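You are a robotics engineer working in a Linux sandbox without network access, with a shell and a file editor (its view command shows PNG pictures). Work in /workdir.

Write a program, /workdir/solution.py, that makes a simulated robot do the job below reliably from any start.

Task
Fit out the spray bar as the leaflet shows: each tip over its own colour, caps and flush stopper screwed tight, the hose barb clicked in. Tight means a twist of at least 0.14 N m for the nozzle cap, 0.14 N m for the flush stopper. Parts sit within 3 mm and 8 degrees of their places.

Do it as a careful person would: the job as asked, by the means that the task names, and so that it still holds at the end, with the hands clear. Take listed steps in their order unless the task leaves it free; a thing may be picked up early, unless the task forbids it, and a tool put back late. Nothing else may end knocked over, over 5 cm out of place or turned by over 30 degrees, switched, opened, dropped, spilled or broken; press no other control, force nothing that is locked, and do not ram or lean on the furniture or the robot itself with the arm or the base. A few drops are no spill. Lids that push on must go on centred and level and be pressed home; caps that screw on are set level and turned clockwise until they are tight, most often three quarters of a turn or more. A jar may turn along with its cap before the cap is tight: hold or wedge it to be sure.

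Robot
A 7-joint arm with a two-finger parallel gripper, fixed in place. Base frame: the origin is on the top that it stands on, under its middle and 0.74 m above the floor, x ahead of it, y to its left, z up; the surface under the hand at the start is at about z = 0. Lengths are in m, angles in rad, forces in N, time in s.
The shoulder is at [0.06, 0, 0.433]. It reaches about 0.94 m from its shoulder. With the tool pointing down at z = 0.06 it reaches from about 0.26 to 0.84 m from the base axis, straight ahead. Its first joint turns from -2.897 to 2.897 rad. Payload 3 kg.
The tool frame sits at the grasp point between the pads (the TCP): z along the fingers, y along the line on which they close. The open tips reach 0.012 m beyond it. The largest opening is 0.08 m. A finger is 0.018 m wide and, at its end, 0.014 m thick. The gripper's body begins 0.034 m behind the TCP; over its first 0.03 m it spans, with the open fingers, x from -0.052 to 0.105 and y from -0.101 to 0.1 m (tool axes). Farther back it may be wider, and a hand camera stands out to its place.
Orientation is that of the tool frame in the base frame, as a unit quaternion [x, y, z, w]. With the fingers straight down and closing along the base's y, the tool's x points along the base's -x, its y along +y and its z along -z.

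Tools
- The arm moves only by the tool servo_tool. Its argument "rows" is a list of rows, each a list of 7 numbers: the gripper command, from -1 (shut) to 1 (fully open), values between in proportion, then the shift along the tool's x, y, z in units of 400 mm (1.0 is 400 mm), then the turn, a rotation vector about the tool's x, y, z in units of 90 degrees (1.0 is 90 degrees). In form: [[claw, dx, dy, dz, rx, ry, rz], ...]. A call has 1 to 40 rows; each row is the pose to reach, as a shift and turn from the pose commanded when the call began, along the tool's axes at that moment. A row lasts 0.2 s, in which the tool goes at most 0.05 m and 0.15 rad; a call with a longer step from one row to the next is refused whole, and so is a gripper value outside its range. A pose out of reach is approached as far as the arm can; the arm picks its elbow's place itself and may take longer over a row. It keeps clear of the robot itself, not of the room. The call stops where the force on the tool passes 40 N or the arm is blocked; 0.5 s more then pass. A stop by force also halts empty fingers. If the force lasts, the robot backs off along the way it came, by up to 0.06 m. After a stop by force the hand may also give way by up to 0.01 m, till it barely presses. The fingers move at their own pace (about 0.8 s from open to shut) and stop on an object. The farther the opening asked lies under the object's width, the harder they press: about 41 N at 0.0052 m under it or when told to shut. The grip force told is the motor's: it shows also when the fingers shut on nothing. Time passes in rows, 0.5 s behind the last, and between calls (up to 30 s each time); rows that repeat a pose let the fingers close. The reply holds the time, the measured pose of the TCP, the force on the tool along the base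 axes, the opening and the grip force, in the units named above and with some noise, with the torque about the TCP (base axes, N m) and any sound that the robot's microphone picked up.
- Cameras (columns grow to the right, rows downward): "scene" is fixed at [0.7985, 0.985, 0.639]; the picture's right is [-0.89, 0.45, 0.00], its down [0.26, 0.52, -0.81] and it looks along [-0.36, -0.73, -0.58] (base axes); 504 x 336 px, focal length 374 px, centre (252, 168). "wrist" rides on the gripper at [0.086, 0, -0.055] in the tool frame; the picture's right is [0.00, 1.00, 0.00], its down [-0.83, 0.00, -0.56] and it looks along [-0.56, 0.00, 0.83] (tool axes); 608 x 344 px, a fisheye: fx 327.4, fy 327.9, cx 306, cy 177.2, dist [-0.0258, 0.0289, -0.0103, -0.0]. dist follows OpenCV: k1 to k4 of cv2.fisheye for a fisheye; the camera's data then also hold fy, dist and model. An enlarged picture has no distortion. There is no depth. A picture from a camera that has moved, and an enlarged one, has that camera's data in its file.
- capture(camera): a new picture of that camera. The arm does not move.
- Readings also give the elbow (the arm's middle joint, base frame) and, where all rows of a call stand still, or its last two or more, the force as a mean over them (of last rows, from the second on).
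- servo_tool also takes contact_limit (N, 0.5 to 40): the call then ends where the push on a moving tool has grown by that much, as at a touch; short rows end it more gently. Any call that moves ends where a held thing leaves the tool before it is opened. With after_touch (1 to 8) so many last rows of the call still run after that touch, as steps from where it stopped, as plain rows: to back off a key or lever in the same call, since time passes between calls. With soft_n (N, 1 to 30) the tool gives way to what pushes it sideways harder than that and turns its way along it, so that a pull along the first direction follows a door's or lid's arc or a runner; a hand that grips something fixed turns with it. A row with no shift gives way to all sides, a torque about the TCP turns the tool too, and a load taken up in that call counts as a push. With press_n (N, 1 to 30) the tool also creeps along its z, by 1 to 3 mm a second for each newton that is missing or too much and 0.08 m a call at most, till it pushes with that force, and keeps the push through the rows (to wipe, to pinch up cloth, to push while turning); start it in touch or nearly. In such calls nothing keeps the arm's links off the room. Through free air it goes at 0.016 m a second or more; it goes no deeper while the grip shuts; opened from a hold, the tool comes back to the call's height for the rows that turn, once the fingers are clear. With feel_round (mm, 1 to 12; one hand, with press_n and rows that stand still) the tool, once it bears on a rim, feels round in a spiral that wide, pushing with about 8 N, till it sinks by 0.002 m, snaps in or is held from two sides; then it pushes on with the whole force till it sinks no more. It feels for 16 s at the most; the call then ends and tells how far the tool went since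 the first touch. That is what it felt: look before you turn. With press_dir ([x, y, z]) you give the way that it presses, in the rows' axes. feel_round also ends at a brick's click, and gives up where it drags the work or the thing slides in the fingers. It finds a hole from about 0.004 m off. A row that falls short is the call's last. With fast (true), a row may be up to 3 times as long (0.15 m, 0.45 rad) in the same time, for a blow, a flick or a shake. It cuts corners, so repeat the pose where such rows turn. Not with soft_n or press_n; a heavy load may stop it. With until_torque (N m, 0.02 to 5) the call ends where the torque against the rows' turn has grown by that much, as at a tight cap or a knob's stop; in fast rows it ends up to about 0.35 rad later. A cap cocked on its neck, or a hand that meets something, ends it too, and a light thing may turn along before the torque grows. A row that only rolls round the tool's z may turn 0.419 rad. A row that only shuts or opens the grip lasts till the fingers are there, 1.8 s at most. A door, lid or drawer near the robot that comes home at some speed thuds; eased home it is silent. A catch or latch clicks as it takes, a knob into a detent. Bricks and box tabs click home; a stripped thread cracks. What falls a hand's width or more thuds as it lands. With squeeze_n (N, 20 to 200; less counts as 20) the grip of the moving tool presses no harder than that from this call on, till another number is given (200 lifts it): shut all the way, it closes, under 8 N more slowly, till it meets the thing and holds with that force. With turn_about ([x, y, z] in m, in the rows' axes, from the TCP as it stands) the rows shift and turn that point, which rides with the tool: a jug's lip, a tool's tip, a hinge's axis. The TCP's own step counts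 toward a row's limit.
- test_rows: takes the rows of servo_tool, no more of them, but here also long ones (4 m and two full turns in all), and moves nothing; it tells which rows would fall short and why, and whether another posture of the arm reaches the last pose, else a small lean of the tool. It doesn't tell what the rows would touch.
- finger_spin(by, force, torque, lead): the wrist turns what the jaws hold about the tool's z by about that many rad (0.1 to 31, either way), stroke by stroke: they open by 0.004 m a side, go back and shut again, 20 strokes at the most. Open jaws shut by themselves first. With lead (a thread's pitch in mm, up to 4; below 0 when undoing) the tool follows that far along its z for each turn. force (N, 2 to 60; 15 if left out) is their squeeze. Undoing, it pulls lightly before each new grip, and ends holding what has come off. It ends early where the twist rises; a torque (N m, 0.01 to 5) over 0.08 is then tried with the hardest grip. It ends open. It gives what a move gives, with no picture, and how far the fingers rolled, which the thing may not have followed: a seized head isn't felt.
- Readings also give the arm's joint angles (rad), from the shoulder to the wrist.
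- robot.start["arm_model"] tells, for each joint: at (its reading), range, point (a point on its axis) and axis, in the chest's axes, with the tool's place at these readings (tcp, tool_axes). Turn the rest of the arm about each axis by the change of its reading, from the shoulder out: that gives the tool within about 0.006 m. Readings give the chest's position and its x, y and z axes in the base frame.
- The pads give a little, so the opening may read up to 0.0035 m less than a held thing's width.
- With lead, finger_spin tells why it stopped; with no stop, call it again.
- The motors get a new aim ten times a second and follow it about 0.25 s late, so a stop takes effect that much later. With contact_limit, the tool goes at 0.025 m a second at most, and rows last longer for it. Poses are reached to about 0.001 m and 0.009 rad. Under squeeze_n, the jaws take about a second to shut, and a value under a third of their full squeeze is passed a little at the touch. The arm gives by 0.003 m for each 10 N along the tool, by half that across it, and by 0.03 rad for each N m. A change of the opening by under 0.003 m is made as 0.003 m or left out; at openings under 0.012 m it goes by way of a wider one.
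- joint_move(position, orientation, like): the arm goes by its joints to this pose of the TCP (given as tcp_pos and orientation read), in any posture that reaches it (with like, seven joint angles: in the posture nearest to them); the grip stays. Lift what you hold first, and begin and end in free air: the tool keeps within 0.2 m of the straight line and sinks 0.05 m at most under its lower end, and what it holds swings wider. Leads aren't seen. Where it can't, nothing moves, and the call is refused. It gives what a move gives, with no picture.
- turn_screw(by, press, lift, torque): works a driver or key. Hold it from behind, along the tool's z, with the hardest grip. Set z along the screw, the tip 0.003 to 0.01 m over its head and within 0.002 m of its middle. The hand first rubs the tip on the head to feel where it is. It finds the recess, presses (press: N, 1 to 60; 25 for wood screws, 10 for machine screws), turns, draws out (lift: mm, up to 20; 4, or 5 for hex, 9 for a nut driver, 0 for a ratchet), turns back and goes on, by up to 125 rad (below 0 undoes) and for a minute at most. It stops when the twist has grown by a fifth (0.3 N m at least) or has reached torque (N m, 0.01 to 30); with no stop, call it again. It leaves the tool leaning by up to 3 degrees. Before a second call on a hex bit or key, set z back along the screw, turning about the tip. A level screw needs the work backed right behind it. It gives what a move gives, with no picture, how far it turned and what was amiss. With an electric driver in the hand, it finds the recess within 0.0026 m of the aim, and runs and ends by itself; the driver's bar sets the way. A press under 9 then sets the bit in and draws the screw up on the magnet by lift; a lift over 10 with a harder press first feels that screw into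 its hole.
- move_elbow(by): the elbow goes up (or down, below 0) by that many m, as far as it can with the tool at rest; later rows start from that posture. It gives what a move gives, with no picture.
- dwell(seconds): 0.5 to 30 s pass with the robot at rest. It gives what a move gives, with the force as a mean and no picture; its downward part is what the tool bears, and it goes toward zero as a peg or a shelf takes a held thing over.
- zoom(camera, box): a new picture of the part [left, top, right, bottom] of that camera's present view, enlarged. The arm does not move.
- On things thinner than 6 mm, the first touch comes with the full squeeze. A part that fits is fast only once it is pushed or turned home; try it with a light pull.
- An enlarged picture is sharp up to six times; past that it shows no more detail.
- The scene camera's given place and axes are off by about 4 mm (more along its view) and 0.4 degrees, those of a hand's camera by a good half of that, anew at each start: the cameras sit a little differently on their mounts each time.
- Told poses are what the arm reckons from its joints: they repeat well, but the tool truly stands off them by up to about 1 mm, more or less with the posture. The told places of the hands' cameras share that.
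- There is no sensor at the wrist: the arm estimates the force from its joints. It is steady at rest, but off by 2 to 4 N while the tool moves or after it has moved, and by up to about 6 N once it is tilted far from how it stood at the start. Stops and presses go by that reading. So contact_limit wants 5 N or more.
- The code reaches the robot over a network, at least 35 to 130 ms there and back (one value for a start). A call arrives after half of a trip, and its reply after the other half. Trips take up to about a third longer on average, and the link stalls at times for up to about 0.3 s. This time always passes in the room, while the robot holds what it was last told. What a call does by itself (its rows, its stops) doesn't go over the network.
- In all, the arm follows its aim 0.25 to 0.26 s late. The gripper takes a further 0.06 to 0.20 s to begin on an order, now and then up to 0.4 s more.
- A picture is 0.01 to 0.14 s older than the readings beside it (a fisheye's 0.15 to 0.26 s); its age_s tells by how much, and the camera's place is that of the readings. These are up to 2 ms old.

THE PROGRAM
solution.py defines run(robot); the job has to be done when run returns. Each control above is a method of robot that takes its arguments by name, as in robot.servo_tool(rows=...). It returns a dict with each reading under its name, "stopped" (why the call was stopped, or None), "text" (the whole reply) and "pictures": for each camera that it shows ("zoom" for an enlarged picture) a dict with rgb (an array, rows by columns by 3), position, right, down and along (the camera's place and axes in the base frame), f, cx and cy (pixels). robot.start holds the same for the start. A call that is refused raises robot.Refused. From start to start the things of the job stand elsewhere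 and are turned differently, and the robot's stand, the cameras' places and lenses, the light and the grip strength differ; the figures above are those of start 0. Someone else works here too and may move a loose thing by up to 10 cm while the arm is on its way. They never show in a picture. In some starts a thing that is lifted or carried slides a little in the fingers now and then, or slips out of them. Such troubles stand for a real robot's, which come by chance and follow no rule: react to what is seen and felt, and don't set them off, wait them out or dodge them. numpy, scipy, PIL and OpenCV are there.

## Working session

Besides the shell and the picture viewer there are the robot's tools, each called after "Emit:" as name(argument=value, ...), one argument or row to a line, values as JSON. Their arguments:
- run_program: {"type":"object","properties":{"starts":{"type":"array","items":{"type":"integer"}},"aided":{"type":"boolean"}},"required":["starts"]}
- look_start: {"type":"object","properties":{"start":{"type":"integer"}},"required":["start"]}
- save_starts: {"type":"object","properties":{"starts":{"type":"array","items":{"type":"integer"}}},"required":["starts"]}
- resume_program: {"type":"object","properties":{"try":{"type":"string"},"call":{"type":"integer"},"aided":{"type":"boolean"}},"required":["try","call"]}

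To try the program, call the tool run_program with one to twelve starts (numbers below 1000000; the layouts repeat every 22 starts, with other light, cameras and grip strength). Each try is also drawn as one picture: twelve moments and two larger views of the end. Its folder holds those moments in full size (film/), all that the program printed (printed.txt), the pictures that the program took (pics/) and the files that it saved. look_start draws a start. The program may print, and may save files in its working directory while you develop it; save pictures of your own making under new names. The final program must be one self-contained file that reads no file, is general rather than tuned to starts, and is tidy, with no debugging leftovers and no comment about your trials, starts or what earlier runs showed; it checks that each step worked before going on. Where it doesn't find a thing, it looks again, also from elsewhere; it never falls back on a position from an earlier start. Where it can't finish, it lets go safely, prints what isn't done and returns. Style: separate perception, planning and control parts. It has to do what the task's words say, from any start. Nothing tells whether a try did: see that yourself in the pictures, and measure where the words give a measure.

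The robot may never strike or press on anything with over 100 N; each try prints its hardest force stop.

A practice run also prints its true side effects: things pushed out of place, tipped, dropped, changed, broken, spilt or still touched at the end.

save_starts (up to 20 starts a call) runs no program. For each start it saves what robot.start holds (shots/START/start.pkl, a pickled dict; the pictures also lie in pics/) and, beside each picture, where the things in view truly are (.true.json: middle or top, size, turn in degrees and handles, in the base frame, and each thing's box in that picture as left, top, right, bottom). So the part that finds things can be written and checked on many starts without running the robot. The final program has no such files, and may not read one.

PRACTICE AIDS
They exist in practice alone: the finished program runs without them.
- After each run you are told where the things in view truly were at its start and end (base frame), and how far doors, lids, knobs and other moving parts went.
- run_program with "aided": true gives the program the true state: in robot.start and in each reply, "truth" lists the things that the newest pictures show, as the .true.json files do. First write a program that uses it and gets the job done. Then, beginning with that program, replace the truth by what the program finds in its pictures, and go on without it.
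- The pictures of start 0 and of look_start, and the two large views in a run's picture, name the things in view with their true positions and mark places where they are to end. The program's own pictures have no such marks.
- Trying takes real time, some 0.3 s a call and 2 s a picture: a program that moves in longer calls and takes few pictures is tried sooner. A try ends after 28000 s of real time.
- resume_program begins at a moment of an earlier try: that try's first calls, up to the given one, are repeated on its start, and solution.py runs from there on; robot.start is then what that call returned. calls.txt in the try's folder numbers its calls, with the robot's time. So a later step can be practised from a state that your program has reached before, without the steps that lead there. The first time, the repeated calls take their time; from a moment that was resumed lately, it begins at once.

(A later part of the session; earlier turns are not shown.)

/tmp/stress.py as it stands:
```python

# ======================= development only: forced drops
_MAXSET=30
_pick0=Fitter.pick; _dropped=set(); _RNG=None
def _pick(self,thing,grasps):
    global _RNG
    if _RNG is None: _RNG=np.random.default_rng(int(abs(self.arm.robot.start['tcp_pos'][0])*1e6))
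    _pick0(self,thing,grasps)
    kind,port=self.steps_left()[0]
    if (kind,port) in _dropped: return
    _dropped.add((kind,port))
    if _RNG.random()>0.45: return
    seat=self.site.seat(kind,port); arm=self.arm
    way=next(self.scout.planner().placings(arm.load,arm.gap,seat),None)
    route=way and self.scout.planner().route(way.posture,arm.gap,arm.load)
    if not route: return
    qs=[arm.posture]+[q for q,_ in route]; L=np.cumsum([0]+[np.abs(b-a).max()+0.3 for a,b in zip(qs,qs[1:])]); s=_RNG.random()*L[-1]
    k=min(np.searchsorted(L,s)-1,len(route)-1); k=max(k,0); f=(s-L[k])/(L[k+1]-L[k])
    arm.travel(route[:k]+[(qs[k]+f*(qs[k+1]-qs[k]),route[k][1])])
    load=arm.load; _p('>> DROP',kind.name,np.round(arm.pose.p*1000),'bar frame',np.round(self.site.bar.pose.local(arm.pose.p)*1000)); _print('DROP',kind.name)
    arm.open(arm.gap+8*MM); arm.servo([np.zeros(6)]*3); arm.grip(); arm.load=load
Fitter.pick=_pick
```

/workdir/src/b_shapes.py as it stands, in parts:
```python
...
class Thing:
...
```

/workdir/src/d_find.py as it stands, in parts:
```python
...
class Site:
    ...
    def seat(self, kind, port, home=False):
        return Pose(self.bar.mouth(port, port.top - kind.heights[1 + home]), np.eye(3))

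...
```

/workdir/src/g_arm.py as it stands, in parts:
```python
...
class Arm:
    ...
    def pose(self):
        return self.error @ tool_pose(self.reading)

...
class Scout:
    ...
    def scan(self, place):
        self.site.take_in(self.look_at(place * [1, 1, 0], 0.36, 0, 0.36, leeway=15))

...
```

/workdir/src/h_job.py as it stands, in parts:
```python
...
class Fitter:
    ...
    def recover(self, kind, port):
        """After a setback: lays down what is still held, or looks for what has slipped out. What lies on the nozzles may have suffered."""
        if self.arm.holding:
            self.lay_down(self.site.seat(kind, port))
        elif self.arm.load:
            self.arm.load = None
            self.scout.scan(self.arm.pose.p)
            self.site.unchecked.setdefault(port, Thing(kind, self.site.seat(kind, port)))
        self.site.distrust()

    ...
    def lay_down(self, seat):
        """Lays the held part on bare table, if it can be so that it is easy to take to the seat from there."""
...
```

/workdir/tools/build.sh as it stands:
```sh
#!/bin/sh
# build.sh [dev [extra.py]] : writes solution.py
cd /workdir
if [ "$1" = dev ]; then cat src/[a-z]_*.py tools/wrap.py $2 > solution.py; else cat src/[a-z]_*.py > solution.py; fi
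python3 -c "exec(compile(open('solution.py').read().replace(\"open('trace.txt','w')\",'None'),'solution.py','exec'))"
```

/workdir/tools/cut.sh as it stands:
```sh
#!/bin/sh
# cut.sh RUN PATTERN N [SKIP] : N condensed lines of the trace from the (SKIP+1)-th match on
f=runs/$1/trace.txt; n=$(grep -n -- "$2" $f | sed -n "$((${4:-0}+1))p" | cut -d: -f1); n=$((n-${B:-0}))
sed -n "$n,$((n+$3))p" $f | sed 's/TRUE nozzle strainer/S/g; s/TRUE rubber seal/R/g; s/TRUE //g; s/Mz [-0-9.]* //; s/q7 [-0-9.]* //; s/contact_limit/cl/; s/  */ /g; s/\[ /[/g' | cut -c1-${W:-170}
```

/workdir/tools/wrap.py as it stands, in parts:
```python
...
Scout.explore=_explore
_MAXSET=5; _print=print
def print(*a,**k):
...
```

Emit:
run_program(
  starts=[176,177,178,179,180,181,182,183,184,185,186],
  aided=true,
)

```text
start 176: the program ran to its end; ended at 1148 s after 615 calls; force stops 0; side effects: none; picture: runs/041_start176/film.png
truly, at the start (base frame, m): nozzle strainer middle [0.694, 0.371, 0.017], turned -89.0 degrees; rubber seal middle [0.682, 0.548, 0.017], turned -135.0 degrees; green nozzle tip middle [0.196, -0.02, 0.013], turned 160.0 degrees; nozzle strainer middle [0.632, 0.335, 0.017], turned 43.0 degrees; rubber seal middle [0.647, 0.513, 0.017], turned -135.0 degrees; purple nozzle tip middle [0.368, 0.1, 0.008], turned -150.0 degrees; nozzle strainer middle [0.48, 0.233, 0.017], turned 107.0 degrees; rubber seal middle [0.612, 0.477, 0.017], turned -135.0 degrees; yellow nozzle tip middle [0.41, 0.168, 0.008], turned 42.0 degrees; nozzle cap middle [0.253, -0.091, 0.01], turned 83.0 degrees; nozzle cap middle [0.246, 0.192, 0.01], turned -120.0 degrees; nozzle cap middle [0.427, 0.087, 0.01], turned 28.0 degrees; hose barb middle [0.38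, 0.376, 0.009], turned -170.0 degrees; flush stopper middle [0.473, 0.451, 0.008], turned 131.0 degrees
truly, at the end (base frame, m): green nozzle tip middle [0.499, 0.336, 0.09], turned 120.0 degrees; purple nozzle tip middle [0.435, 0.272, 0.09], turned -106.0 degrees; yellow nozzle tip middle [0.371, 0.209, 0.09], turned 72.0 degrees; nozzle cap middle [0.371, 0.209, 0.078], turned 15.0 degrees; nozzle cap middle [0.499, 0.336, 0.078], turned 152.0 degrees; nozzle cap middle [0.435, 0.272, 0.078], turned 76.0 degrees; hose barb middle [0.554, 0.391, 0.071], turned 148.0 degrees; flush stopper middle [0.316, 0.153, 0.067], turned 180.0 degrees; orange nozzle tip middle [0.249, 0.016, 0.019], turned -135.0 degrees; leaflet middle [0.682, 0.124, 0.133], turned -138.0 degrees
The spray bar is fitted out.
real 1471 s views 123

start 177: the program ran to its end; ended at 1099 s after 553 calls; force stops 0; side effects: none; picture: runs/041_start177/film.png
truly, at the start (base frame, m): nozzle strainer middle [0.575, 0.583, 0.017], turned -137.0 degrees; rubber seal middle [0.718, 0.442, 0.017], turned -135.0 degrees; green nozzle tip middle [0.406, 0.008, 0.008], turned 60.0 degrees; nozzle strainer middle [0.571, 0.378, 0.017], turned -78.0 degrees; rubber seal middle [0.682, 0.406, 0.017], turned -135.0 degrees; purple nozzle tip middle [0.325, 0.006, 0.008], turned 106.0 degrees; nozzle strainer middle [0.684, 0.267, 0.017], turned -87.0 degrees; rubber seal middle [0.647, 0.371, 0.017], turned -135.0 degrees; yellow nozzle tip middle [0.225, -0.231, 0.008], turned -157.0 degrees; nozzle cap middle [0.362, -0.132, 0.01], turned 114.0 degrees; nozzle cap middle [0.4, -0.077, 0.01], turned -38.0 degrees; nozzle cap middle [0.46, 0.032, 0.01], turned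 -172.0 degrees; hose barb middle [0.465, -0.052, 0.009], turned -97.0 degrees; flush stopper middle [0.297, 0.219, 0.008], turned 14.0 degrees; leaflet middle [0.661, -0.097, 0.133], turned -131.0 degrees; orange nozzle tip middle [0.284, -0.091, 0.019], turned -135.0 degrees
truly, at the end (base frame, m): purple nozzle tip middle [0.47, 0.166, 0.09], turned -147.0 degrees; yellow nozzle tip middle [0.407, 0.102, 0.09], turned 55.0 degrees; nozzle cap middle [0.47, 0.166, 0.078], turned 121.0 degrees; nozzle cap middle [0.407, 0.102, 0.078], turned 0.0 degrees; nozzle cap middle [0.534, 0.23, 0.078], turned -148.0 degrees; hose barb middle [0.589, 0.285, 0.071], turned 138.0 degrees; flush stopper middle [0.351, 0.047, 0.067], turned 180.0 degrees; orange nozzle tip middle [0.284, -0.091, 0.019], turned -135.0 degrees; leaflet middle [0.661, -0.097, 0.133], turned -131.0 degrees
The spray bar is fitted out.
real 1324 s views 110

start 178: the program ran to its end; ended at 1097 s after 566 calls; force stops 0; side effects: none; picture: runs/041_start178/film.png
truly, at the start (base frame, m): nozzle strainer middle [0.605, -0.113, 0.017], turned -115.0 degrees; rubber seal middle [0.82, -0.195, 0.017], turned -180.0 degrees; green nozzle tip middle [0.196, -0.117, 0.008], turned -52.0 degrees; nozzle strainer middle [0.545, -0.055, 0.017], turned -101.0 degrees; rubber seal middle [0.77, -0.195, 0.017], turned -180.0 degrees; purple nozzle tip middle [0.3, -0.281, 0.008], turned -54.0 degrees; nozzle strainer middle [0.359, -0.267, 0.017], turned -36.0 degrees; rubber seal middle [0.72, -0.195, 0.017], turned -180.0 degrees; yellow nozzle tip middle [0.233, -0.307, 0.008], turned -39.0 degrees; nozzle cap middle [0.31, -0.375, 0.01], turned 87.0 degrees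; nozzle cap middle [0.441, -0.054, 0.01], turned 125.0 degrees; nozzle cap middle [0.211, -0.399, 0.01], turned 109.0 degrees; hose barb middle [0.662, -0.3, 0.009], turned 93.0 degrees; flush stopper middle [0.458, -0.136, 0.008], turned -81.0 degrees; leaflet middle [0.513, -0.557, 0.133], turned -170.0 degrees; orange nozzle tip middle [0.137, -0.265, 0.019], turned 180.0 degrees
truly, at the end (base frame, m): green nozzle tip middle [0.54, -0.215, 0.09], turned -68.0 degrees; purple nozzle tip middle [0.45, -0.215, 0.09], turned -40.0 degrees; yellow nozzle tip middle [0.36, -0.215, 0.09], turned -8.0 degrees; nozzle cap middle [0.45, -0.215, 0.078], turned 120.0 degrees; nozzle cap middle [0.36, -0.215, 0.078], turned 90.0 degrees; nozzle cap middle [0.54, -0.215, 0.078], turned 120.0 degrees; hose barb middle [0.618, -0.215, 0.071], turned 76.0 degrees; flush stopper middle [0.282, -0.215, 0.067], turned 150.0 degrees; orange nozzle tip middle [0.137, -0.265, 0.019], turned 180.0 degrees; leaflet middle [0.513, -0.557, 0.133], turned -170.0 degrees
The spray bar is fitted out.
real 1338 s views 116

start 179: the program ran to its end; ended at 1136 s after 596 calls; force stops 0; side effects: none; picture: runs/041_start179/film.png
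truly, at the start (base frame, m): nozzle strainer middle [0.578, 0.519, 0.017], turned 98.0 degrees; rubber seal middle [0.753, 0.477, 0.017], turned -135.0 degrees; green nozzle tip middle [0.482, 0.04, 0.008], turned -177.0 degrees; nozzle strainer middle [0.525, 0.327, 0.017], turned 85.0 degrees; rubber seal middle [0.718, 0.442, 0.017], turned -135.0 degrees; purple nozzle tip middle [0.256, -0.178, 0.008], turned 99.0 degrees; nozzle strainer middle [0.494, 0.285, 0.017], turned -125.0 degrees; rubber seal middle [0.682, 0.407, 0.017], turned -135.0 degrees; yellow nozzle tip middle [0.49, 0.104, 0.008], turned -173.0 degrees; nozzle cap middle [0.372, 0.254, 0.01], turned 111.0 degrees; nozzle cap middle [0.311, 0.089, 0.01], turned -127.0 degrees; nozzle cap middle [0.388, -0.137, 0.01], turned -83.0 degrees; hose barb middle [0.444, 0.331, 0.009], turned 56.0 degrees; flush stopper middle [0.426, -0.048, 0.008], turned -171.0 degrees; leaflet middle [0.663, -0.082, 0.133], turned -138.0 degrees
truly, at the end (base frame, m): green nozzle tip middle [0.57, 0.265, 0.09], turned -174.0 degrees; purple nozzle tip middle [0.506, 0.202, 0.09], turned -83.0 degrees; yellow nozzle tip middle [0.442, 0.138, 0.09], turned -156.0 degrees; nozzle cap middle [0.506, 0.202, 0.078], turned 107.0 degrees; nozzle cap middle [0.569, 0.265, 0.078], turned 31.0 degrees; nozzle cap middle [0.442, 0.138, 0.078], turned -73.0 degrees; hose barb middle [0.624, 0.32, 0.071], turned 121.0 degrees; flush stopper middle [0.387, 0.083, 0.067], turned 165.0 degrees; orange nozzle tip middle [0.32, -0.055, 0.019], turned -135.0 degrees; leaflet middle [0.663, -0.082, 0.133], turned -138.0 degrees
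The spray bar is fitted out.
real 1478 s views 120

start 180: the program ran to its end; ended at 1225 s after 634 calls; force stops 0; side effects: none; picture: runs/041_start180/film.png
truly, at the start (base frame, m): nozzle strainer middle [0.637, 0.569, 0.017], turned -58.0 degrees; rubber seal middle [0.718, 0.442, 0.017], turned -135.0 degrees; green nozzle tip middle [0.4, -0.096, 0.008], turned -55.0 degrees; nozzle strainer middle [0.513, 0.325, 0.017], turned 29.0 degrees; rubber seal middle [0.682, 0.406, 0.017], turned -135.0 degrees; purple nozzle tip middle [0.211, -0.199, 0.008], turned -101.0 degrees; nozzle strainer middle [0.432, 0.264, 0.017], turned 174.0 degrees; rubber seal middle [0.647, 0.371, 0.017], turned -135.0 degrees; yellow nozzle tip middle [0.526, -0.024, 0.008], turned -100.0 degrees; nozzle cap middle [0.261, 0.204, 0.01], turned 90.0 degrees; nozzle cap middle [0.38, 0.024, 0.01], turned 38.0 degrees; nozzle cap middle [0.448, -0.013, 0.01], turned 48.0 degrees; hose barb middle [0.86, 0.233, 0.009], turned 116.0 degrees; flush stopper middle [0.614, 0.153, 0.008], turned -70.0 degrees; orange nozzle tip middle [0.284, -0.091, 0.019], turned -135.0 degrees; leaflet middle [0.733, -0.062, 0.133], turned -136.0 degrees
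truly, at the end (base frame, m): purple nozzle tip middle [0.47, 0.167, 0.09], turned -38.0 degrees; yellow nozzle tip middle [0.406, 0.103, 0.09], turned -59.0 degrees; nozzle cap middle [0.407, 0.102, 0.078], turned 75.0 degrees; nozzle cap middle [0.47, 0.166, 0.078], turned 60.0 degrees; nozzle cap middle [0.534, 0.23, 0.078], turned 105.0 degrees; hose barb middle [0.589, 0.285, 0.071], turned -57.0 degrees; flush stopper middle [0.351, 0.047, 0.067], turned -180.0 degrees; orange nozzle tip middle [0.284, -0.091, 0.019], turned -135.0 degrees; leaflet middle [0.733, -0.062, 0.133], turned -136.0 degrees
cap, third nozzle: stopped on the way: stopped in row 6: the held thing left the tool; the commanded pose is now the measured one
cap, third nozzle: it doesn't sit right
The spray bar is fitted out.
real 1579 s views 134

start 181: the program ran to its end; ended at 1158 s after 624 calls; force stops 0; side effects: none; picture: runs/041_start181/film.png
truly, at the start (base frame, m): nozzle strainer middle [0.416, 0.452, 0.017], turned -64.0 degrees; rubber seal middle [0.682, 0.548, 0.017], turned -135.0 degrees; green nozzle tip middle [0.287, 0.277, 0.008], turned -111.0 degrees; nozzle strainer middle [0.523, 0.61, 0.017], turned -57.0 degrees; rubber seal middle [0.647, 0.513, 0.017], turned -135.0 degrees; purple nozzle tip middle [0.365, 0.062, 0.008], turned -9.0 degrees; nozzle strainer middle [0.687, 0.259, 0.017], turned -59.0 degrees; rubber seal middle [0.612, 0.477, 0.017], turned -135.0 degrees; yellow nozzle tip middle [0.35, 0.31, 0.008], turned -21.0 degrees; nozzle cap middle [0.468, 0.103, 0.01], turned -123.0 degrees; nozzle cap middle [0.334, -0.021, 0.01], turned 146.0 degrees; nozzle cap middle [0.26, 0.125, 0.01], turned -126.0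 degrees; hose barb middle [0.699, 0.424, 0.009], turned -54.0 degrees; flush stopper middle [0.447, 0.402, 0.008], turned -57.0 degrees; leaflet middle [0.666, 0.029, 0.133], turned -137.0 degrees; orange nozzle tip middle [0.249, 0.016, 0.019], turned -135.0 degrees
truly, at the end (base frame, m): green nozzle tip middle [0.499, 0.335, 0.09], turned -149.0 degrees; yellow nozzle tip middle [0.372, 0.208, 0.09], turned -33.0 degrees; nozzle cap middle [0.371, 0.209, 0.078], turned -104.0 degrees; nozzle cap middle [0.499, 0.336, 0.078], turned 150.0 degrees; nozzle cap middle [0.435, 0.272, 0.078], turned -15.0 degrees; hose barb middle [0.554, 0.391, 0.071], turned 121.0 degrees; flush stopper middle [0.316, 0.153, 0.067], turned -165.0 degrees; orange nozzle tip middle [0.249, 0.016, 0.019], turned -135.0 degrees; leaflet middle [0.666, 0.029, 0.133], turned -137.0 degrees
The spray bar is fitted out.
real 1426 s views 119

start 182: the program ran to its end; ended at 1204 s after 621 calls; force stops 0; side effects: none; picture: runs/041_start182/film.png
truly, at the start (base frame, m): nozzle strainer middle [0.623, 0.217, 0.017], turned 140.0 degrees; rubber seal middle [0.682, 0.548, 0.017], turned -135.0 degrees; green nozzle tip middle [0.458, 0.153, 0.008], turned 0.0 degrees; nozzle strainer middle [0.624, 0.291, 0.017], turned -82.0 degrees; rubber seal middle [0.647, 0.513, 0.017], turned -135.0 degrees; purple nozzle tip middle [0.299, 0.042, 0.013], turned -54.0 degrees; nozzle strainer middle [0.576, 0.636, 0.017], turned -62.0 degrees; rubber seal middle [0.612, 0.477, 0.017], turned -135.0 degrees; yellow nozzle tip middle [0.373, 0.044, 0.008], turned 90.0 degrees; nozzle cap middle [0.411, -0.005, 0.01], turned -138.0 degrees; nozzle cap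 middle [0.301, 0.249, 0.01], turned 173.0 degrees; nozzle cap middle [0.178, 0.047, 0.01], turned -23.0 degrees; hose barb middle [0.345, -0.032, 0.009], turned 110.0 degrees; flush stopper middle [0.522, 0.308, 0.008], turned 164.0 degrees; orange nozzle tip middle [0.249, 0.016, 0.019], turned -135.0 degrees
truly, at the end (base frame, m): yellow nozzle tip middle [0.371, 0.209, 0.09], turned 92.0 degrees; nozzle cap middle [0.499, 0.336, 0.078], turned -119.0 degrees; nozzle cap middle [0.371, 0.209, 0.078], turned 166.0 degrees; nozzle cap middle [0.435, 0.272, 0.078], turned -15.0 degrees; hose barb middle [0.554, 0.391, 0.071], turned 119.0 degrees; flush stopper middle [0.316, 0.153, 0.067], turned -180.0 degrees; orange nozzle tip middle [0.249, 0.016, 0.019], turned -135.0 degrees; leaflet middle [0.754, 0.13, 0.133], turned -144.0 degrees
The spray bar is fitted out.
real 1482 s views 121

start 183: the program ran to its end; ended at 878 s after 467 calls; force stops 0; side effects: none; picture: runs/041_start183/film.png
truly, at the start (base frame, m): nozzle strainer middle [0.605, -0.292, 0.017], turned -98.0 degrees; rubber seal middle [0.77, -0.145, 0.017], turned -180.0 degrees; green nozzle tip middle [0.333, -0.234, 0.008], turned 4.0 degrees; nozzle strainer middle [0.592, -0.22, 0.017], turned -3.0 degrees; rubber seal middle [0.72, -0.145, 0.017], turned -180.0 degrees; purple nozzle tip middle [-0.036, -0.248, 0.008], turned -84.0 degrees; nozzle strainer middle [0.315, -0.082, 0.017], turned 53.0 degrees; rubber seal middle [0.67, -0.145, 0.017], turned -180.0 degrees; yellow nozzle tip middle [0.427, -0.194, 0.008], turned 167.0 degrees; nozzle cap middle [0.458, -0.114, 0.01], turned 57.0 degrees; nozzle cap middle [0.268, -0.222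, 0.01], turned 51.0 degrees; nozzle cap middle [0.199, -0.318, 0.01], turned 171.0 degrees; hose barb middle [0.539, -0.217, 0.009], turned 66.0 degrees; flush stopper middle [0.404, -0.025, 0.008], turned 142.0 degrees; leaflet middle [0.443, -0.501, 0.133], turned 167.0 degrees; orange nozzle tip middle [0.087, -0.215, 0.019], turned 180.0 degrees
truly, at the end (base frame, m): nozzle strainer middle [0.4, -0.165, 0.071], turned -66.0 degrees; green nozzle tip middle [0.367, -0.214, 0.008], turned 6.0 degrees; rubber seal middle [0.4, -0.165, 0.081], turned 142.0 degrees; purple nozzle tip middle [0.4, -0.165, 0.09], turned -126.0 degrees; nozzle strainer middle [0.49, -0.165, 0.071], turned -64.0 degrees; rubber seal middle [0.491, -0.166, 0.081], turned 132.0 degrees; yellow nozzle tip middle [0.31, -0.165, 0.09], turned -176.0 degrees; nozzle cap middle [0.458, -0.114, 0.01], turned 57.0 degrees; nozzle cap middle [0.268, -0.222, 0.01], turned 51.0 degrees; nozzle cap middle [0.199, -0.318, 0.01], turned 171.0 degrees; hose barb middle [0.539, -0.217, 0.009], turned 66.0 degrees; flush stopper middle [0.404, -0.025, 0.008], turned 142.0 degrees; leaflet middle [0.443, -0.501, 0.133], turned 167.0 degrees
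seal, middle nozzle: no free way leads there
purple tip, middle nozzle: stopped on the way: the held thing left the tool; the commanded pose is now the measured one
purple tip, middle nozzle: it doesn't sit right
green tip, third nozzle: it isn't where it was
green tip, third nozzle: it slipped out of the fingers
green tip, third nozzle: it doesn't sit right
Giving up: dev abort
Not done: green tip (third nozzle), cap (first nozzle), cap (middle nozzle), cap (third nozzle), hose barb (IN), flush stopper (FLUSH)
real 1163 s views 135

start 184: the program ran to its end; ended at 1150 s after 587 calls; force stops 0; side effects: none; picture: runs/041_start184/film.png
truly, at the start (base frame, m): nozzle strainer middle [0.657, 0.498, 0.017], turned 26.0 degrees; rubber seal middle [0.753, 0.477, 0.017], turned -135.0 degrees; green nozzle tip middle [0.39, -0.063, 0.008], turned 14.0 degrees; nozzle strainer middle [0.796, 0.282, 0.017], turned 107.0 degrees; rubber seal middle [0.718, 0.442, 0.017], turned -135.0 degrees; purple nozzle tip middle [0.258, -0.185, 0.008], turned -7.0 degrees; nozzle strainer middle [0.744, 0.228, 0.017], turned 93.0 degrees; rubber seal middle [0.682, 0.406, 0.017], turned -135.0 degrees; yellow nozzle tip middle [0.404, 0.238, 0.008], turned -66.0 degrees; nozzle cap middle [0.587, 0.193, 0.01], turned 88.0 degrees; nozzle cap middle [0.421, -0.179, 0.01], turned -4.0 degrees; nozzle cap middle [0.315, 0.217, 0.01], turned 105.0 degrees; hose barb middle [0.499, 0.253, 0.009], turned -81.0 degrees; flush stopper middle [0.449, 0.033, 0.008], turned 35.0 degrees; leaflet middle [0.703, -0.05, 0.133], turned -127.0 degrees; orange nozzle tip middle [0.32, -0.055, 0.019], turned -135.0 degrees
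truly, at the end (base frame, m): green nozzle tip middle [0.569, 0.264, 0.09], turned 92.0 degrees; purple nozzle tip middle [0.506, 0.201, 0.09], turned -174.0 degrees; yellow nozzle tip middle [0.442, 0.138, 0.09], turned -66.0 degrees; nozzle cap middle [0.506, 0.201, 0.078], turned 75.0 degrees; nozzle cap middle [0.442, 0.138, 0.078], turned 15.0 degrees; nozzle cap middle [0.569, 0.265, 0.078], turned 75.0 degrees; hose barb middle [0.624, 0.32, 0.071], turned -166.0 degrees; flush stopper middle [0.387, 0.083, 0.067], turned 180.0 degrees; orange nozzle tip middle [0.32, -0.055, 0.019], turned -135.0 degrees; leaflet middle [0.703, -0.05, 0.133], turned -127.0 degrees
hose barb, IN: the fingers missed it
The spray bar is fitted out.
real 1471 s views 122

start 185: the program ran to its end; ended at 1283 s after 679 calls; force stops 0; side effects: none; picture: runs/041_start185/film.png
truly, at the start (base frame, m): nozzle strainer middle [0.752, -0.244, 0.007], turned -25.0 degrees; rubber seal middle [0.82, -0.145, 0.017], turned -180.0 degrees; green nozzle tip middle [0.365, -0.072, 0.008], turned -98.0 degrees; nozzle strainer middle [0.897, -0.091, 0.017], turned -68.0 degrees; rubber seal middle [0.77, -0.145, 0.017], turned -180.0 degrees; purple nozzle tip middle [0.318, -0.293, 0.008], turned -78.0 degrees; nozzle strainer middle [0.595, -0.242, 0.017], turned 53.0 degrees; rubber seal middle [0.72, -0.145, 0.017], turned -180.0 degrees; yellow nozzle tip middle [0.282, -0.224, 0.008], turned 68.0 degrees; nozzle cap middle [0.439, -0.003, 0.01], turned 95.0 degrees; nozzle cap middle [0.259, -0.021, 0.01], turned 112.0 degrees; nozzle cap middle [0.255, -0.284, 0.01], turned 142.0 degrees; hose barb middle [0.513, -0.033, 0.009], turned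 -50.0 degrees; flush stopper middle [0.061, -0.259, 0.008], turned -162.0 degrees; leaflet middle [0.472, -0.492, 0.133], turned -173.0 degrees
truly, at the end (base frame, m): green nozzle tip middle [0.54, -0.165, 0.09], turned -112.0 degrees; purple nozzle tip middle [0.45, -0.165, 0.09], turned -81.0 degrees; yellow nozzle tip middle [0.36, -0.164, 0.089], turned 87.0 degrees; nozzle cap middle [0.36, -0.165, 0.078], turned 60.0 degrees; nozzle cap middle [0.45, -0.165, 0.078], turned 0.0 degrees; nozzle cap middle [0.54, -0.165, 0.078], turned 151.0 degrees; hose barb middle [0.618, -0.165, 0.071], turned 60.0 degrees; flush stopper middle [0.282, -0.165, 0.067], turned 150.0 degrees; orange nozzle tip middle [0.137, -0.215, 0.019], turned 180.0 degrees; leaflet middle [0.472, -0.492, 0.133], turned -173.0 degrees
strainer, middle nozzle: it slipped out of the fingers
strainer, middle nozzle: it doesn't sit right
The spray bar is fitted out.
real 1560 s views 141

start 186: the program ran to its end; ended at 1162 s after 596 calls; force stops 0; side effects: none; picture: runs/041_start186/film.png
truly, at the start (base frame, m): nozzle strainer middle [0.626, 0.456, 0.017], turned 16.0 degrees; rubber seal middle [0.753, 0.477, 0.017], turned -135.0 degrees; green nozzle tip middle [0.327, -0.108, 0.008], turned 179.0 degrees; nozzle strainer middle [0.475, 0.312, 0.017], turned 150.0 degrees; rubber seal middle [0.718, 0.442, 0.017], turned -135.0 degrees; purple nozzle tip middle [0.342, 0.085, 0.008], turned -108.0 degrees; nozzle strainer middle [0.672, 0.229, 0.017], turned -95.0 degrees; rubber seal middle [0.682, 0.406, 0.017], turned -135.0 degrees; yellow nozzle tip middle [0.498, 0.018, 0.008], turned -60.0 degrees; nozzle cap middle [0.451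, 0.047, 0.01], turned 92.0 degrees; nozzle cap middle [0.281, -0.191, 0.01], turned 50.0 degrees; nozzle cap middle [0.581, -0.107, 0.01], turned 14.0 degrees; hose barb middle [0.595, 0.157, 0.014], turned -160.0 degrees; flush stopper middle [0.51, 0.294, 0.008], turned -115.0 degrees; orange nozzle tip middle [0.32, -0.055, 0.019], turned -135.0 degrees; leaflet middle [0.779, 0.07, 0.133], turned -125.0 degrees
truly, at the end (base frame, m): green nozzle tip middle [0.569, 0.265, 0.09], turned -122.0 degrees; purple nozzle tip middle [0.506, 0.201, 0.09], turned -167.0 degrees; yellow nozzle tip middle [0.442, 0.138, 0.09], turned -45.0 degrees; nozzle cap middle [0.506, 0.201, 0.078], turned 75.0 degrees; nozzle cap middle [0.569, 0.265, 0.078], turned 165.0 degrees; nozzle cap middle [0.442, 0.138, 0.078], turned 90.0 degrees; hose barb middle [0.624, 0.32, 0.071], turned -170.0 degrees; flush stopper middle [0.387, 0.083, 0.067], turned -150.0 degrees; orange nozzle tip middle [0.32, -0.055, 0.019], turned -135.0 degrees; leaflet middle [0.779, 0.07, 0.133], turned -125.0 degrees
The spray bar is fitted out.
real 1410 s views 119
```

```bash
cd /workdir && grep -n "^>>" runs/041_start183/trace.txt | cut -c1-170 | sed -n 10,80p; tools/cut.sh runs/041_start183 "no free way" 6 | cut -c1-220 | head -40
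```

```text
255:>> pick <strainer [315.3 -81.8  16.1] fl-0.5 tilt0 yaw-3 m0.86> chain
268:>> put [ 490.3 -165.1   53.5] third nozzle
281:>> check_seat <strainer [ 490.3 -165.1   70.1] fl53.5 tilt0 yaw-120 m1.00>
285:>> do seal first nozzle
300:>> pick <seal [ 770.5 -144.9   16.2] fl14.7 tilt0 yaw1 m0.96> chain
313:>> put [ 310.3 -165.    78.5] first nozzle
329:>> check_seal <seal [ 310.3 -165.    80. ] fl78.5 tilt0 yaw-150 m1.00> first nozzle
332:>> do seal middle nozzle
349:>> pick <seal [ 720.6 -144.8   16.2] fl14.7 tilt0 yaw-0 m0.97> chain
362:>> put [ 400.3 -165.    78.5] middle nozzle
366:>> setback seal, middle nozzle: no free way leads there
367:>> lay_down [ 400.3 -165.    78.5]
375:>> do strainer middle nozzle
383:>> check_seat <strainer [ 400.3 -165.    70.1] fl53.5 tilt0 yaw31 m1.00>
387:>> do strainer third nozzle
392:>> check_seat <strainer [ 490.3 -165.1   70.1] fl53.5 tilt0 yaw-120 m0.99>
396:>> do seal first nozzle
404:>> check_seal <seal [ 310.3 -165.    80. ] fl78.5 tilt0 yaw-150 m1.00> first nozzle
407:>> do seal middle nozzle
425:>> pick <seal [620.1 -23.8   1. ] fl-0.5 tilt0 yaw1 m0.98> chain
439:>> put [ 400.3 -165.    78.5] middle nozzle
452:>> check_seal <seal [ 400.3 -165.    80. ] fl78.5 tilt0 yaw-45 m1.00> middle nozzle
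455:>> do seal third nozzle
470:>> pick <seal [ 670.  -145.4   16.2] fl14.7 tilt0 yaw-0 m0.97> chain
483:>> put [ 490.3 -165.1   78.5] third nozzle
493:>> check_seal <seal [ 490.3 -165.1   80. ] fl78.5 tilt0 yaw-30 m1.00> third nozzle
496:>> do yellow tip first nozzle
511:>> pick <yellow tip [ 427.5 -193.6    7.1] fl-0.5 tilt0 yaw-2 m0.89> chain
528:>> put [ 310.3 -165.    81.5] first nozzle
538:>> check_seat <yellow tip [ 310.3 -165.    89.1] fl81.5 tilt0 yaw15 m1.00>
542:>> do purple tip middle nozzle
560:>> pick <purple tip [ -35.7 -247.9    7.1] fl-0.5 tilt0 yaw-3 m0.90> chain
573:>> put [ 400.3 -165.    81.5] middle nozzle
580:>> setback purple tip, middle nozzle: stopped on the way: the held thing left the tool; the commanded pose is now the measured one
581:>> scan [ 0.3252 -0.2862  0.1737]
587:>> do seal third nozzle
592:>> check_seal <seal [ 490.3 -165.1   80. ] fl78.5 tilt0 yaw-30 m1.00> third nozzle
595:>> do yellow tip first nozzle
603:>> check_seat <yellow tip [ 310.3 -165.    89.1] fl81.5 tilt0 yaw14 m1.00>
607:>> do purple tip middle nozzle
615:>> check_seat <purple tip [ 400.3 -165.    89.1] fl81.5 tilt0 yaw0 m1.00>
643:>> scan [ 0.4003 -0.165   0.0891]
651:>> setback purple tip, middle nozzle: it doesn't sit right
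652:>> do seal middle nozzle
658:>> check_seal <seal [ 400.3 -165.    80. ] fl78.5 tilt0 yaw-45 m1.00> middle nozzle
661:>> do seal third nozzle
666:>> check_seal <seal [ 490.3 -165.1   80. ] fl78.5 tilt0 yaw-30 m1.00> third nozzle
669:>> do yellow tip first nozzle
677:>> check_seat <yellow tip [ 310.3 -165.    89.1] fl81.5 tilt0 yaw13 m1.00>
681:>> do purple tip middle nozzle
691:>> scan [ 0.4003 -0.165   0.0891]
707:>> pick <purple tip [ 320.8 -290.1    7.1] fl-0.5 tilt180 yaw2 m0.82> chain
723:>> lay_down [ 400.3 -165.    81.5]
745:>> pick <purple tip [565.1 -19.9   6.9] fl-0.5 tilt101 yaw-127 m0.84> chain
760:>> put [ 400.3 -165.    81.5] middle nozzle
772:>> check_seat <purple tip [ 400.3 -165.    89.1] fl81.5 tilt0 yaw-15 m1.00>
776:>> do green tip third nozzle
796:>> pick <green tip [ 333.2 -233.9    7.1] fl-0.5 tilt0 yaw1 m0.90> chain
805:>> setback green tip, third nozzle: it isn't where it was
806:>> do seal third nozzle
811:>> check_seal <seal [ 490.3 -165.1   80. ] fl78.5 tilt0 yaw-30 m1.00> third nozzle
814:>> do yellow tip first nozzle
822:>> check_seat <yellow tip [ 310.3 -165.    89.1] fl81.5 tilt0 yaw14 m1.00>
826:>> do purple tip middle nozzle
834:>> check_seat <purple tip [ 400.3 -165.    89.1] fl81.5 tilt0 yaw-16 m1.00>
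838:>> do green tip third nozzle
846:>> scan [ 0.3332 -0.2339  0.0071]
868:>> pick <green tip [ 370.4 -195.     7.1] fl-0.5 tilt0 yaw1 m0.86> chain
888:>> setback green tip, third nozzle: it slipped out of the fingers
889:>> scan [ 0.3669 -0.2151  0.1094]
896:>> do yellow tip first nozzlegrep: runs/runs/041_start183/trace.txt: No such file or directory
sed: -e expression #1, char 4: invalid usage of line address 0
```

```bash
cd /workdir && cat tools/cut.sh; tools/cut.sh runs/041_start184 "fingers missed it" 2 | cut -c1-220 | head -30
```

```text
#!/bin/sh
# cut.sh RUN PATTERN N [SKIP] : N condensed lines of the trace from the (SKIP+1)-th match on
f=runs/$1/trace.txt; n=$(grep -n -- "$2" $f | sed -n "$((${4:-0}+1))p" | cut -d: -f1); n=$((n-${B:-0}))
sed -n "$n,$((n+$3))p" $f | sed 's/TRUE nozzle strainer/S/g; s/TRUE rubber seal/R/g; s/TRUE //g; s/Mz [-0-9.]* //; s/q7 [-0-9.]* //; s/contact_limit/cl/; s/  */ /g; s/\[ /[/g' | cut -c1-${W:-170}grep: runs/runs/041_start184/trace.txt: No such file or directory
sed: -e expression #1, char 4: invalid usage of line address 0
```

```bash
cd /workdir && sed -n '349,374p;870,900p' runs/041_start183/trace.txt | sed 's/TRUE nozzle strainer/S/g; s/TRUE rubber seal/R/g; s/TRUE //g; s/Mz [-0-9.]* //; s/contact_limit/cl/; s/  */ /g; s/\[ /[/g' | cut -c1-230; echo; B=16 W=220 tools/cut.sh 041_start184 "fingers missed it" 18
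```

```text
>> pick <seal [720.6 -144.8 16.2] fl14.7 tilt0 yaw-0 m0.97> chain
 #174 servo 1 t320 [723.8 -142.7 101.6] F [0.2, -1.8, 0.3] gap 28.8 q7 -0.428 (1.8s)
 #175 servo 4 t322 [719.7 -144.4 85.4] F [0.4, 0.1, 1.3] gap 28.8 q7 -0.159 (1.1s)
 steer dq [0.05 -0.03 -0.08 0.14 0.19 -0.26 0.21] qoff 0.09 
 go chain -> <way [720.6 -144.8 25.7] c1.5 pitch-0 yaw0 n2 gap29> (3.2s)
 #177 view 47 R [0.72, -0.145, 0.017] tilt0 yaw-180.0 z[0.015, 0.018]
 fit [<view 47>] <seal [720.1 -144.5 16.1] fl14.6 tilt1 yaw0 m1.00> moved [-0.5 0.3 -0.1]
 #178 servo 21 {'cl': 7} t327 [719.8 -144.4 25.5] F [0.0, 0.3, 1.1] gap 28.8 q7 -0.161 (3.2s)
 feel_along [[720.1 -144.5 85.6] [720.1 -144.5 25.6]] -> 0.0000 (3.2s)
 #179 servo 1 {'squeeze_n': 20} t328 [719.9 -144.5 25.6] F [-0.6, 0.0, 1.1] gap 15.8 q7 -0.166 (1.6s)
 #180 servo 5 t330 [719.8 -143.8 85.3] F [1.3, -0.4, 0.0] gap 15.8 q7 -0.168 (2.8s)
 #181 view 48 R [0.72, -0.144, 0.079] tilt21 yaw180.0 z[0.074, 0.083]
 in hand <seal [720.1 -144. 78.6] fl74.3 tilt21 yaw1 m1.00> moved [-0.1 0. -2.8] [-20.5 0.8 -0.1] (0.0s)
>> put [400.3 -165. 78.5] middle nozzle
 ! go Setback no free way leads there
 ! put Setback no free way leads there
 ! do Setback no free way leads there
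>> setback seal, middle nozzle: no free way leads there
>> lay_down [400.3 -165. 78.5]
 #182 servo 7 t335 [619.9 -24.6 58.1] F [1.1, -0.4, 0.5] gap 15.8 q7 0.026 (6.6s)
 steer dq [0.23 -0.16 -0.06 0.45 0.08 -0.3 0.12] qoff 0.09 
 go generator -> <way [620. -25. 12.6] c0.3 pitch0 yaw0 n2 gap24> (9.6s)
 #184 servo 18 {'cl': 7} t340 [620. -24.9 12.4] F [0.6, 0.2, 1.8] gap 15.8 q7 0.028 ['stopped in row 18: the force on the tool changed by as much as was asked; the commanded pose now lies on the r'] (6.5s)
 feel_along [[620. -25. 57.6] [620. -25. 12.1]] -> 0.0004 (6.5s)
 #185 servo 1 t340 [620. -24.9 12.4] F [0.4, 0.3, 1.4] gap 23.8 q7 0.028 (1.0s)
 #186 servo 5 t342 [619.7 -24.7 56.9] F [0.6, 0.1, 1.0] gap 23.8 q7 0.016 (1.1s)
 #425 servo 4 t803 [368. -196. 172.3] F [-0.5, -1.1, 0.4] gap 24.5 q7 -0.398 (0.9s)
 steer dq [-0.24 -0.16 0.23 0.03 0.18 -0.17 -0.19] qoff 0.21 
 #426 joint 0 t807 [366.9 -215.2 189.6] F [0.3, -1.0, 0.5] gap 24.5 q7 0.442 qerr0.01 (2.0s)
 #427 servo 4 t808 [366.5 -215.7 109.4] F [0.0, -1.3, 0.9] gap 24.5 q7 0.347 (0.8s)
 steer dq [0.03 0.25 -0.01 -0.07 0.05 -0.17 -0.1 ] qoff 0.01 
 go chain -> <way [370.3 -195.4 20.7] c5.9 pitch-36 yaw-100 n3 gap24> (5.6s)
 #429 view 121 green nozzle tip [0.37, -0.195, 0.008] tilt0 yaw8.0 z[0.0, 0.015]
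 fit [<view 121>] <green tip [370.9 -194.8 7.1] fl-0.5 tilt0 yaw1 m1.00> moved [0.5 0.2 0. ]
 #430 servo 30 {'cl': 7} t815 [370.9 -195.4 21.1] F [0.0, -0.6, 1.6] gap 24.5 q7 0.244 (3.6s)
 feel_along [[367.2 -215.5 109.1] [367.2 -215.5 49.1] [370.8 -195.3 20.8]] -> 0.0000 (3.6s)
 #431 servo 1 {'squeeze_n': 200} t816 [371.4 -194.5 21.1] F [0.4, -1.1, 1.5] gap 11.0 q7 0.244 (1.0s)
 #432 servo 3 t818 [367.4 -214.7 49.4] F [0.3, -0.3, 0.4] gap 11.0 q7 0.276 (1.4s)
 #433 servo 6 t819 [366.8 -214.7 80.6] F [0.0, -1.4, 0.6] gap 0.0 q7 0.309 ['stopped in row 4: the held thing left the tool; the commanded pose is now the measured one'] (1.1s)
 #434 servo 3 t820 [367. -214.9 109.4] F [-0.4, -1.8, -0.5] gap 0.0 q7 0.342 (0.8s)
 #435 view 122
 in hand <green tip [366.9 -215.3 95.4] fl87.8 tilt0 yaw1 m1.00> moved [0. 0. 0.] [0. 0. 0.] (0.2s)
 ! pick Setback it slipped out of the fingers
 ! do Setback it slipped out of the fingers
>> setback green tip, third nozzle: it slipped out of the fingers
>> scan [0.3669 -0.2151 0.1094]
 #436 servo 1 t822 [366.9 -215. 109.3] F [-0.3, -1.8, -0.7] gap 79.8 q7 0.342 (1.0s)
 #437 servo 7 t824 [360.6 -254.4 266.3] F [0.1, -0.4, 2.1] gap 79.8 q7 0.524 (1.1s)
 steer dq [0.08 -0.4 -0.18 -0. -0.17 0.37 0.18] qoff 0.09 
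 go [30] -> <way [360.9 -255. 266.2] c0.0 pitch-34 yaw-100 n1 gap80> (2.1s)
 #438 view 123
 take_in <view 123> -> None (2.1s)
>> do yellow tip first nozzle
 #439 joint 0 t829 [444.8 -298.4 250.4] F [1.4, -0.8, 0.5] gap 79.8 q7 0.916 qerr0.04 (2.2s)
 #440 joint 0 t831 [308.6 -159.7 206.8] F [0.5, -0.6, 0.5] gap 79.8 q7 1.337 qerr0.03 (1.5s)
 #441 servo 2 t832 [309. -160.1 166.6] F [0.1, -1.6, 1.5] gap 79.8 q7 1.515 (0.6s)
 steer dq [0.16 0.12 -0.13 -0. -0.1 0.11 0.14] qoff 0.04 

 examine <hose barb [465.5 361.9 8.7] fl-0.3 tilt90 yaw-65 m1.00> -> <hose barb [463.2 360.7 8.6] fl-0.4 tilt90 yaw-65 m0.94> (12.6s)
>> pick <hose barb [463.2 360.7 8.6] fl-0.4 tilt90 yaw-65 m0.94> chain
 #451 servo 1 t887 [462. 364.3 93.3] F [1.1, 1.1, -1.2] gap 30.2 (3.1s)
 #452 servo 5 t888 [456.1 368.1 199.9] F [-1.1, 0.6, -0.2] gap 30.2 (1.0s)
 steer dq [-0.11 -0.28 0.12 0.12 0.34 0.09 -0.31] qoff 0.12 
 #453 joint 0 t890 [463.3 362. 172. ] F [-1.4, -1.5, -0.3] gap 30.2 qerr0.00 (1.0s)
 #454 servo 4 t891 [462.8 361.4 75.4] F [-1.0, 0.6, -0.7] gap 30.2 (1.0s)
 steer dq [0.01 0.27 -0. -0.09 -0.01 -0.17 -0.06] qoff 0.02 
 go chain -> <way [462.8 361.6 15.5] c4.4 pitch18 yaw115 n2 gap30> (6.2s)
 #456 view 102 hose barb [0.464, 0.36, 0.009] tilt90 yaw-155.0 z[-0.002, 0.02]
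 fit [<view 102>] <hose barb [463.9 361.2 8.7] fl-0.4 tilt89 yaw-65 m0.79> moved [0.7 0.4 0. ]
 #457 servo 21 {'cl': 7} t896 [463.5 362.4 15.4] F [-0.5, -0.6, -0.3] gap 30.2 (2.8s)
 feel_along [[463.5 362.1 75.5] [463.5 362.1 15.5]] -> 0.0000 (2.8s)
 #458 servo 1 {'squeeze_n': 200} t898 [463.4 362.4 15.4] F [-0.5, -0.6, -0.2] gap 0.0 (0.7s)
 #459 servo 1 t899 [463.4 362.4 15.4] F [-0.6, -0.5, -0.2] gap 30.1 (0.7s)
 #460 servo 6 t901 [462.9 362. 75.8] F [-0.9, -0.5, -2.6] gap 30.1 (1.0s)
 ! pick Setback the fingers missed it
 ! do Setback the fingers missed it
>> setback hose barb, IN: the fingers missed it
```

```bash
cd /workdir && export PYTHONPATH=$PYTHONPATH:. && cat > /tmp/e.py <<'EOF'
from tools.ed import sub
sub('h_job.py',
'''        if self.arm.holding:
            self.lay_down(self.site.seat(kind, port))
        elif self.arm.load:
            self.arm.load = None
            self.scout.scan(self.arm.pose.p)
            self.site.unchecked.setdefault(port, Thing(kind, self.site.seat(kind, port)))
''','''        seat, here = self.site.seat(kind, port), self.arm.pose.p
        if self.arm.holding:
            self.lay_down(seat)
        elif self.arm.load:
            self.arm.load = None
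            if np.linalg.norm((here - seat.p)[:2]) < 0.06:
                self.site.unchecked.setdefault(port, Thing(kind, seat))
            self.scout.scan(here)
''')
EOF
python3 /tmp/e.py && sed -i 's/^_MAXSET=5;/_MAXSET=12;/' tools/wrap.py && tools/build.sh dev tools/stress.py
```

```text
(no output)
```

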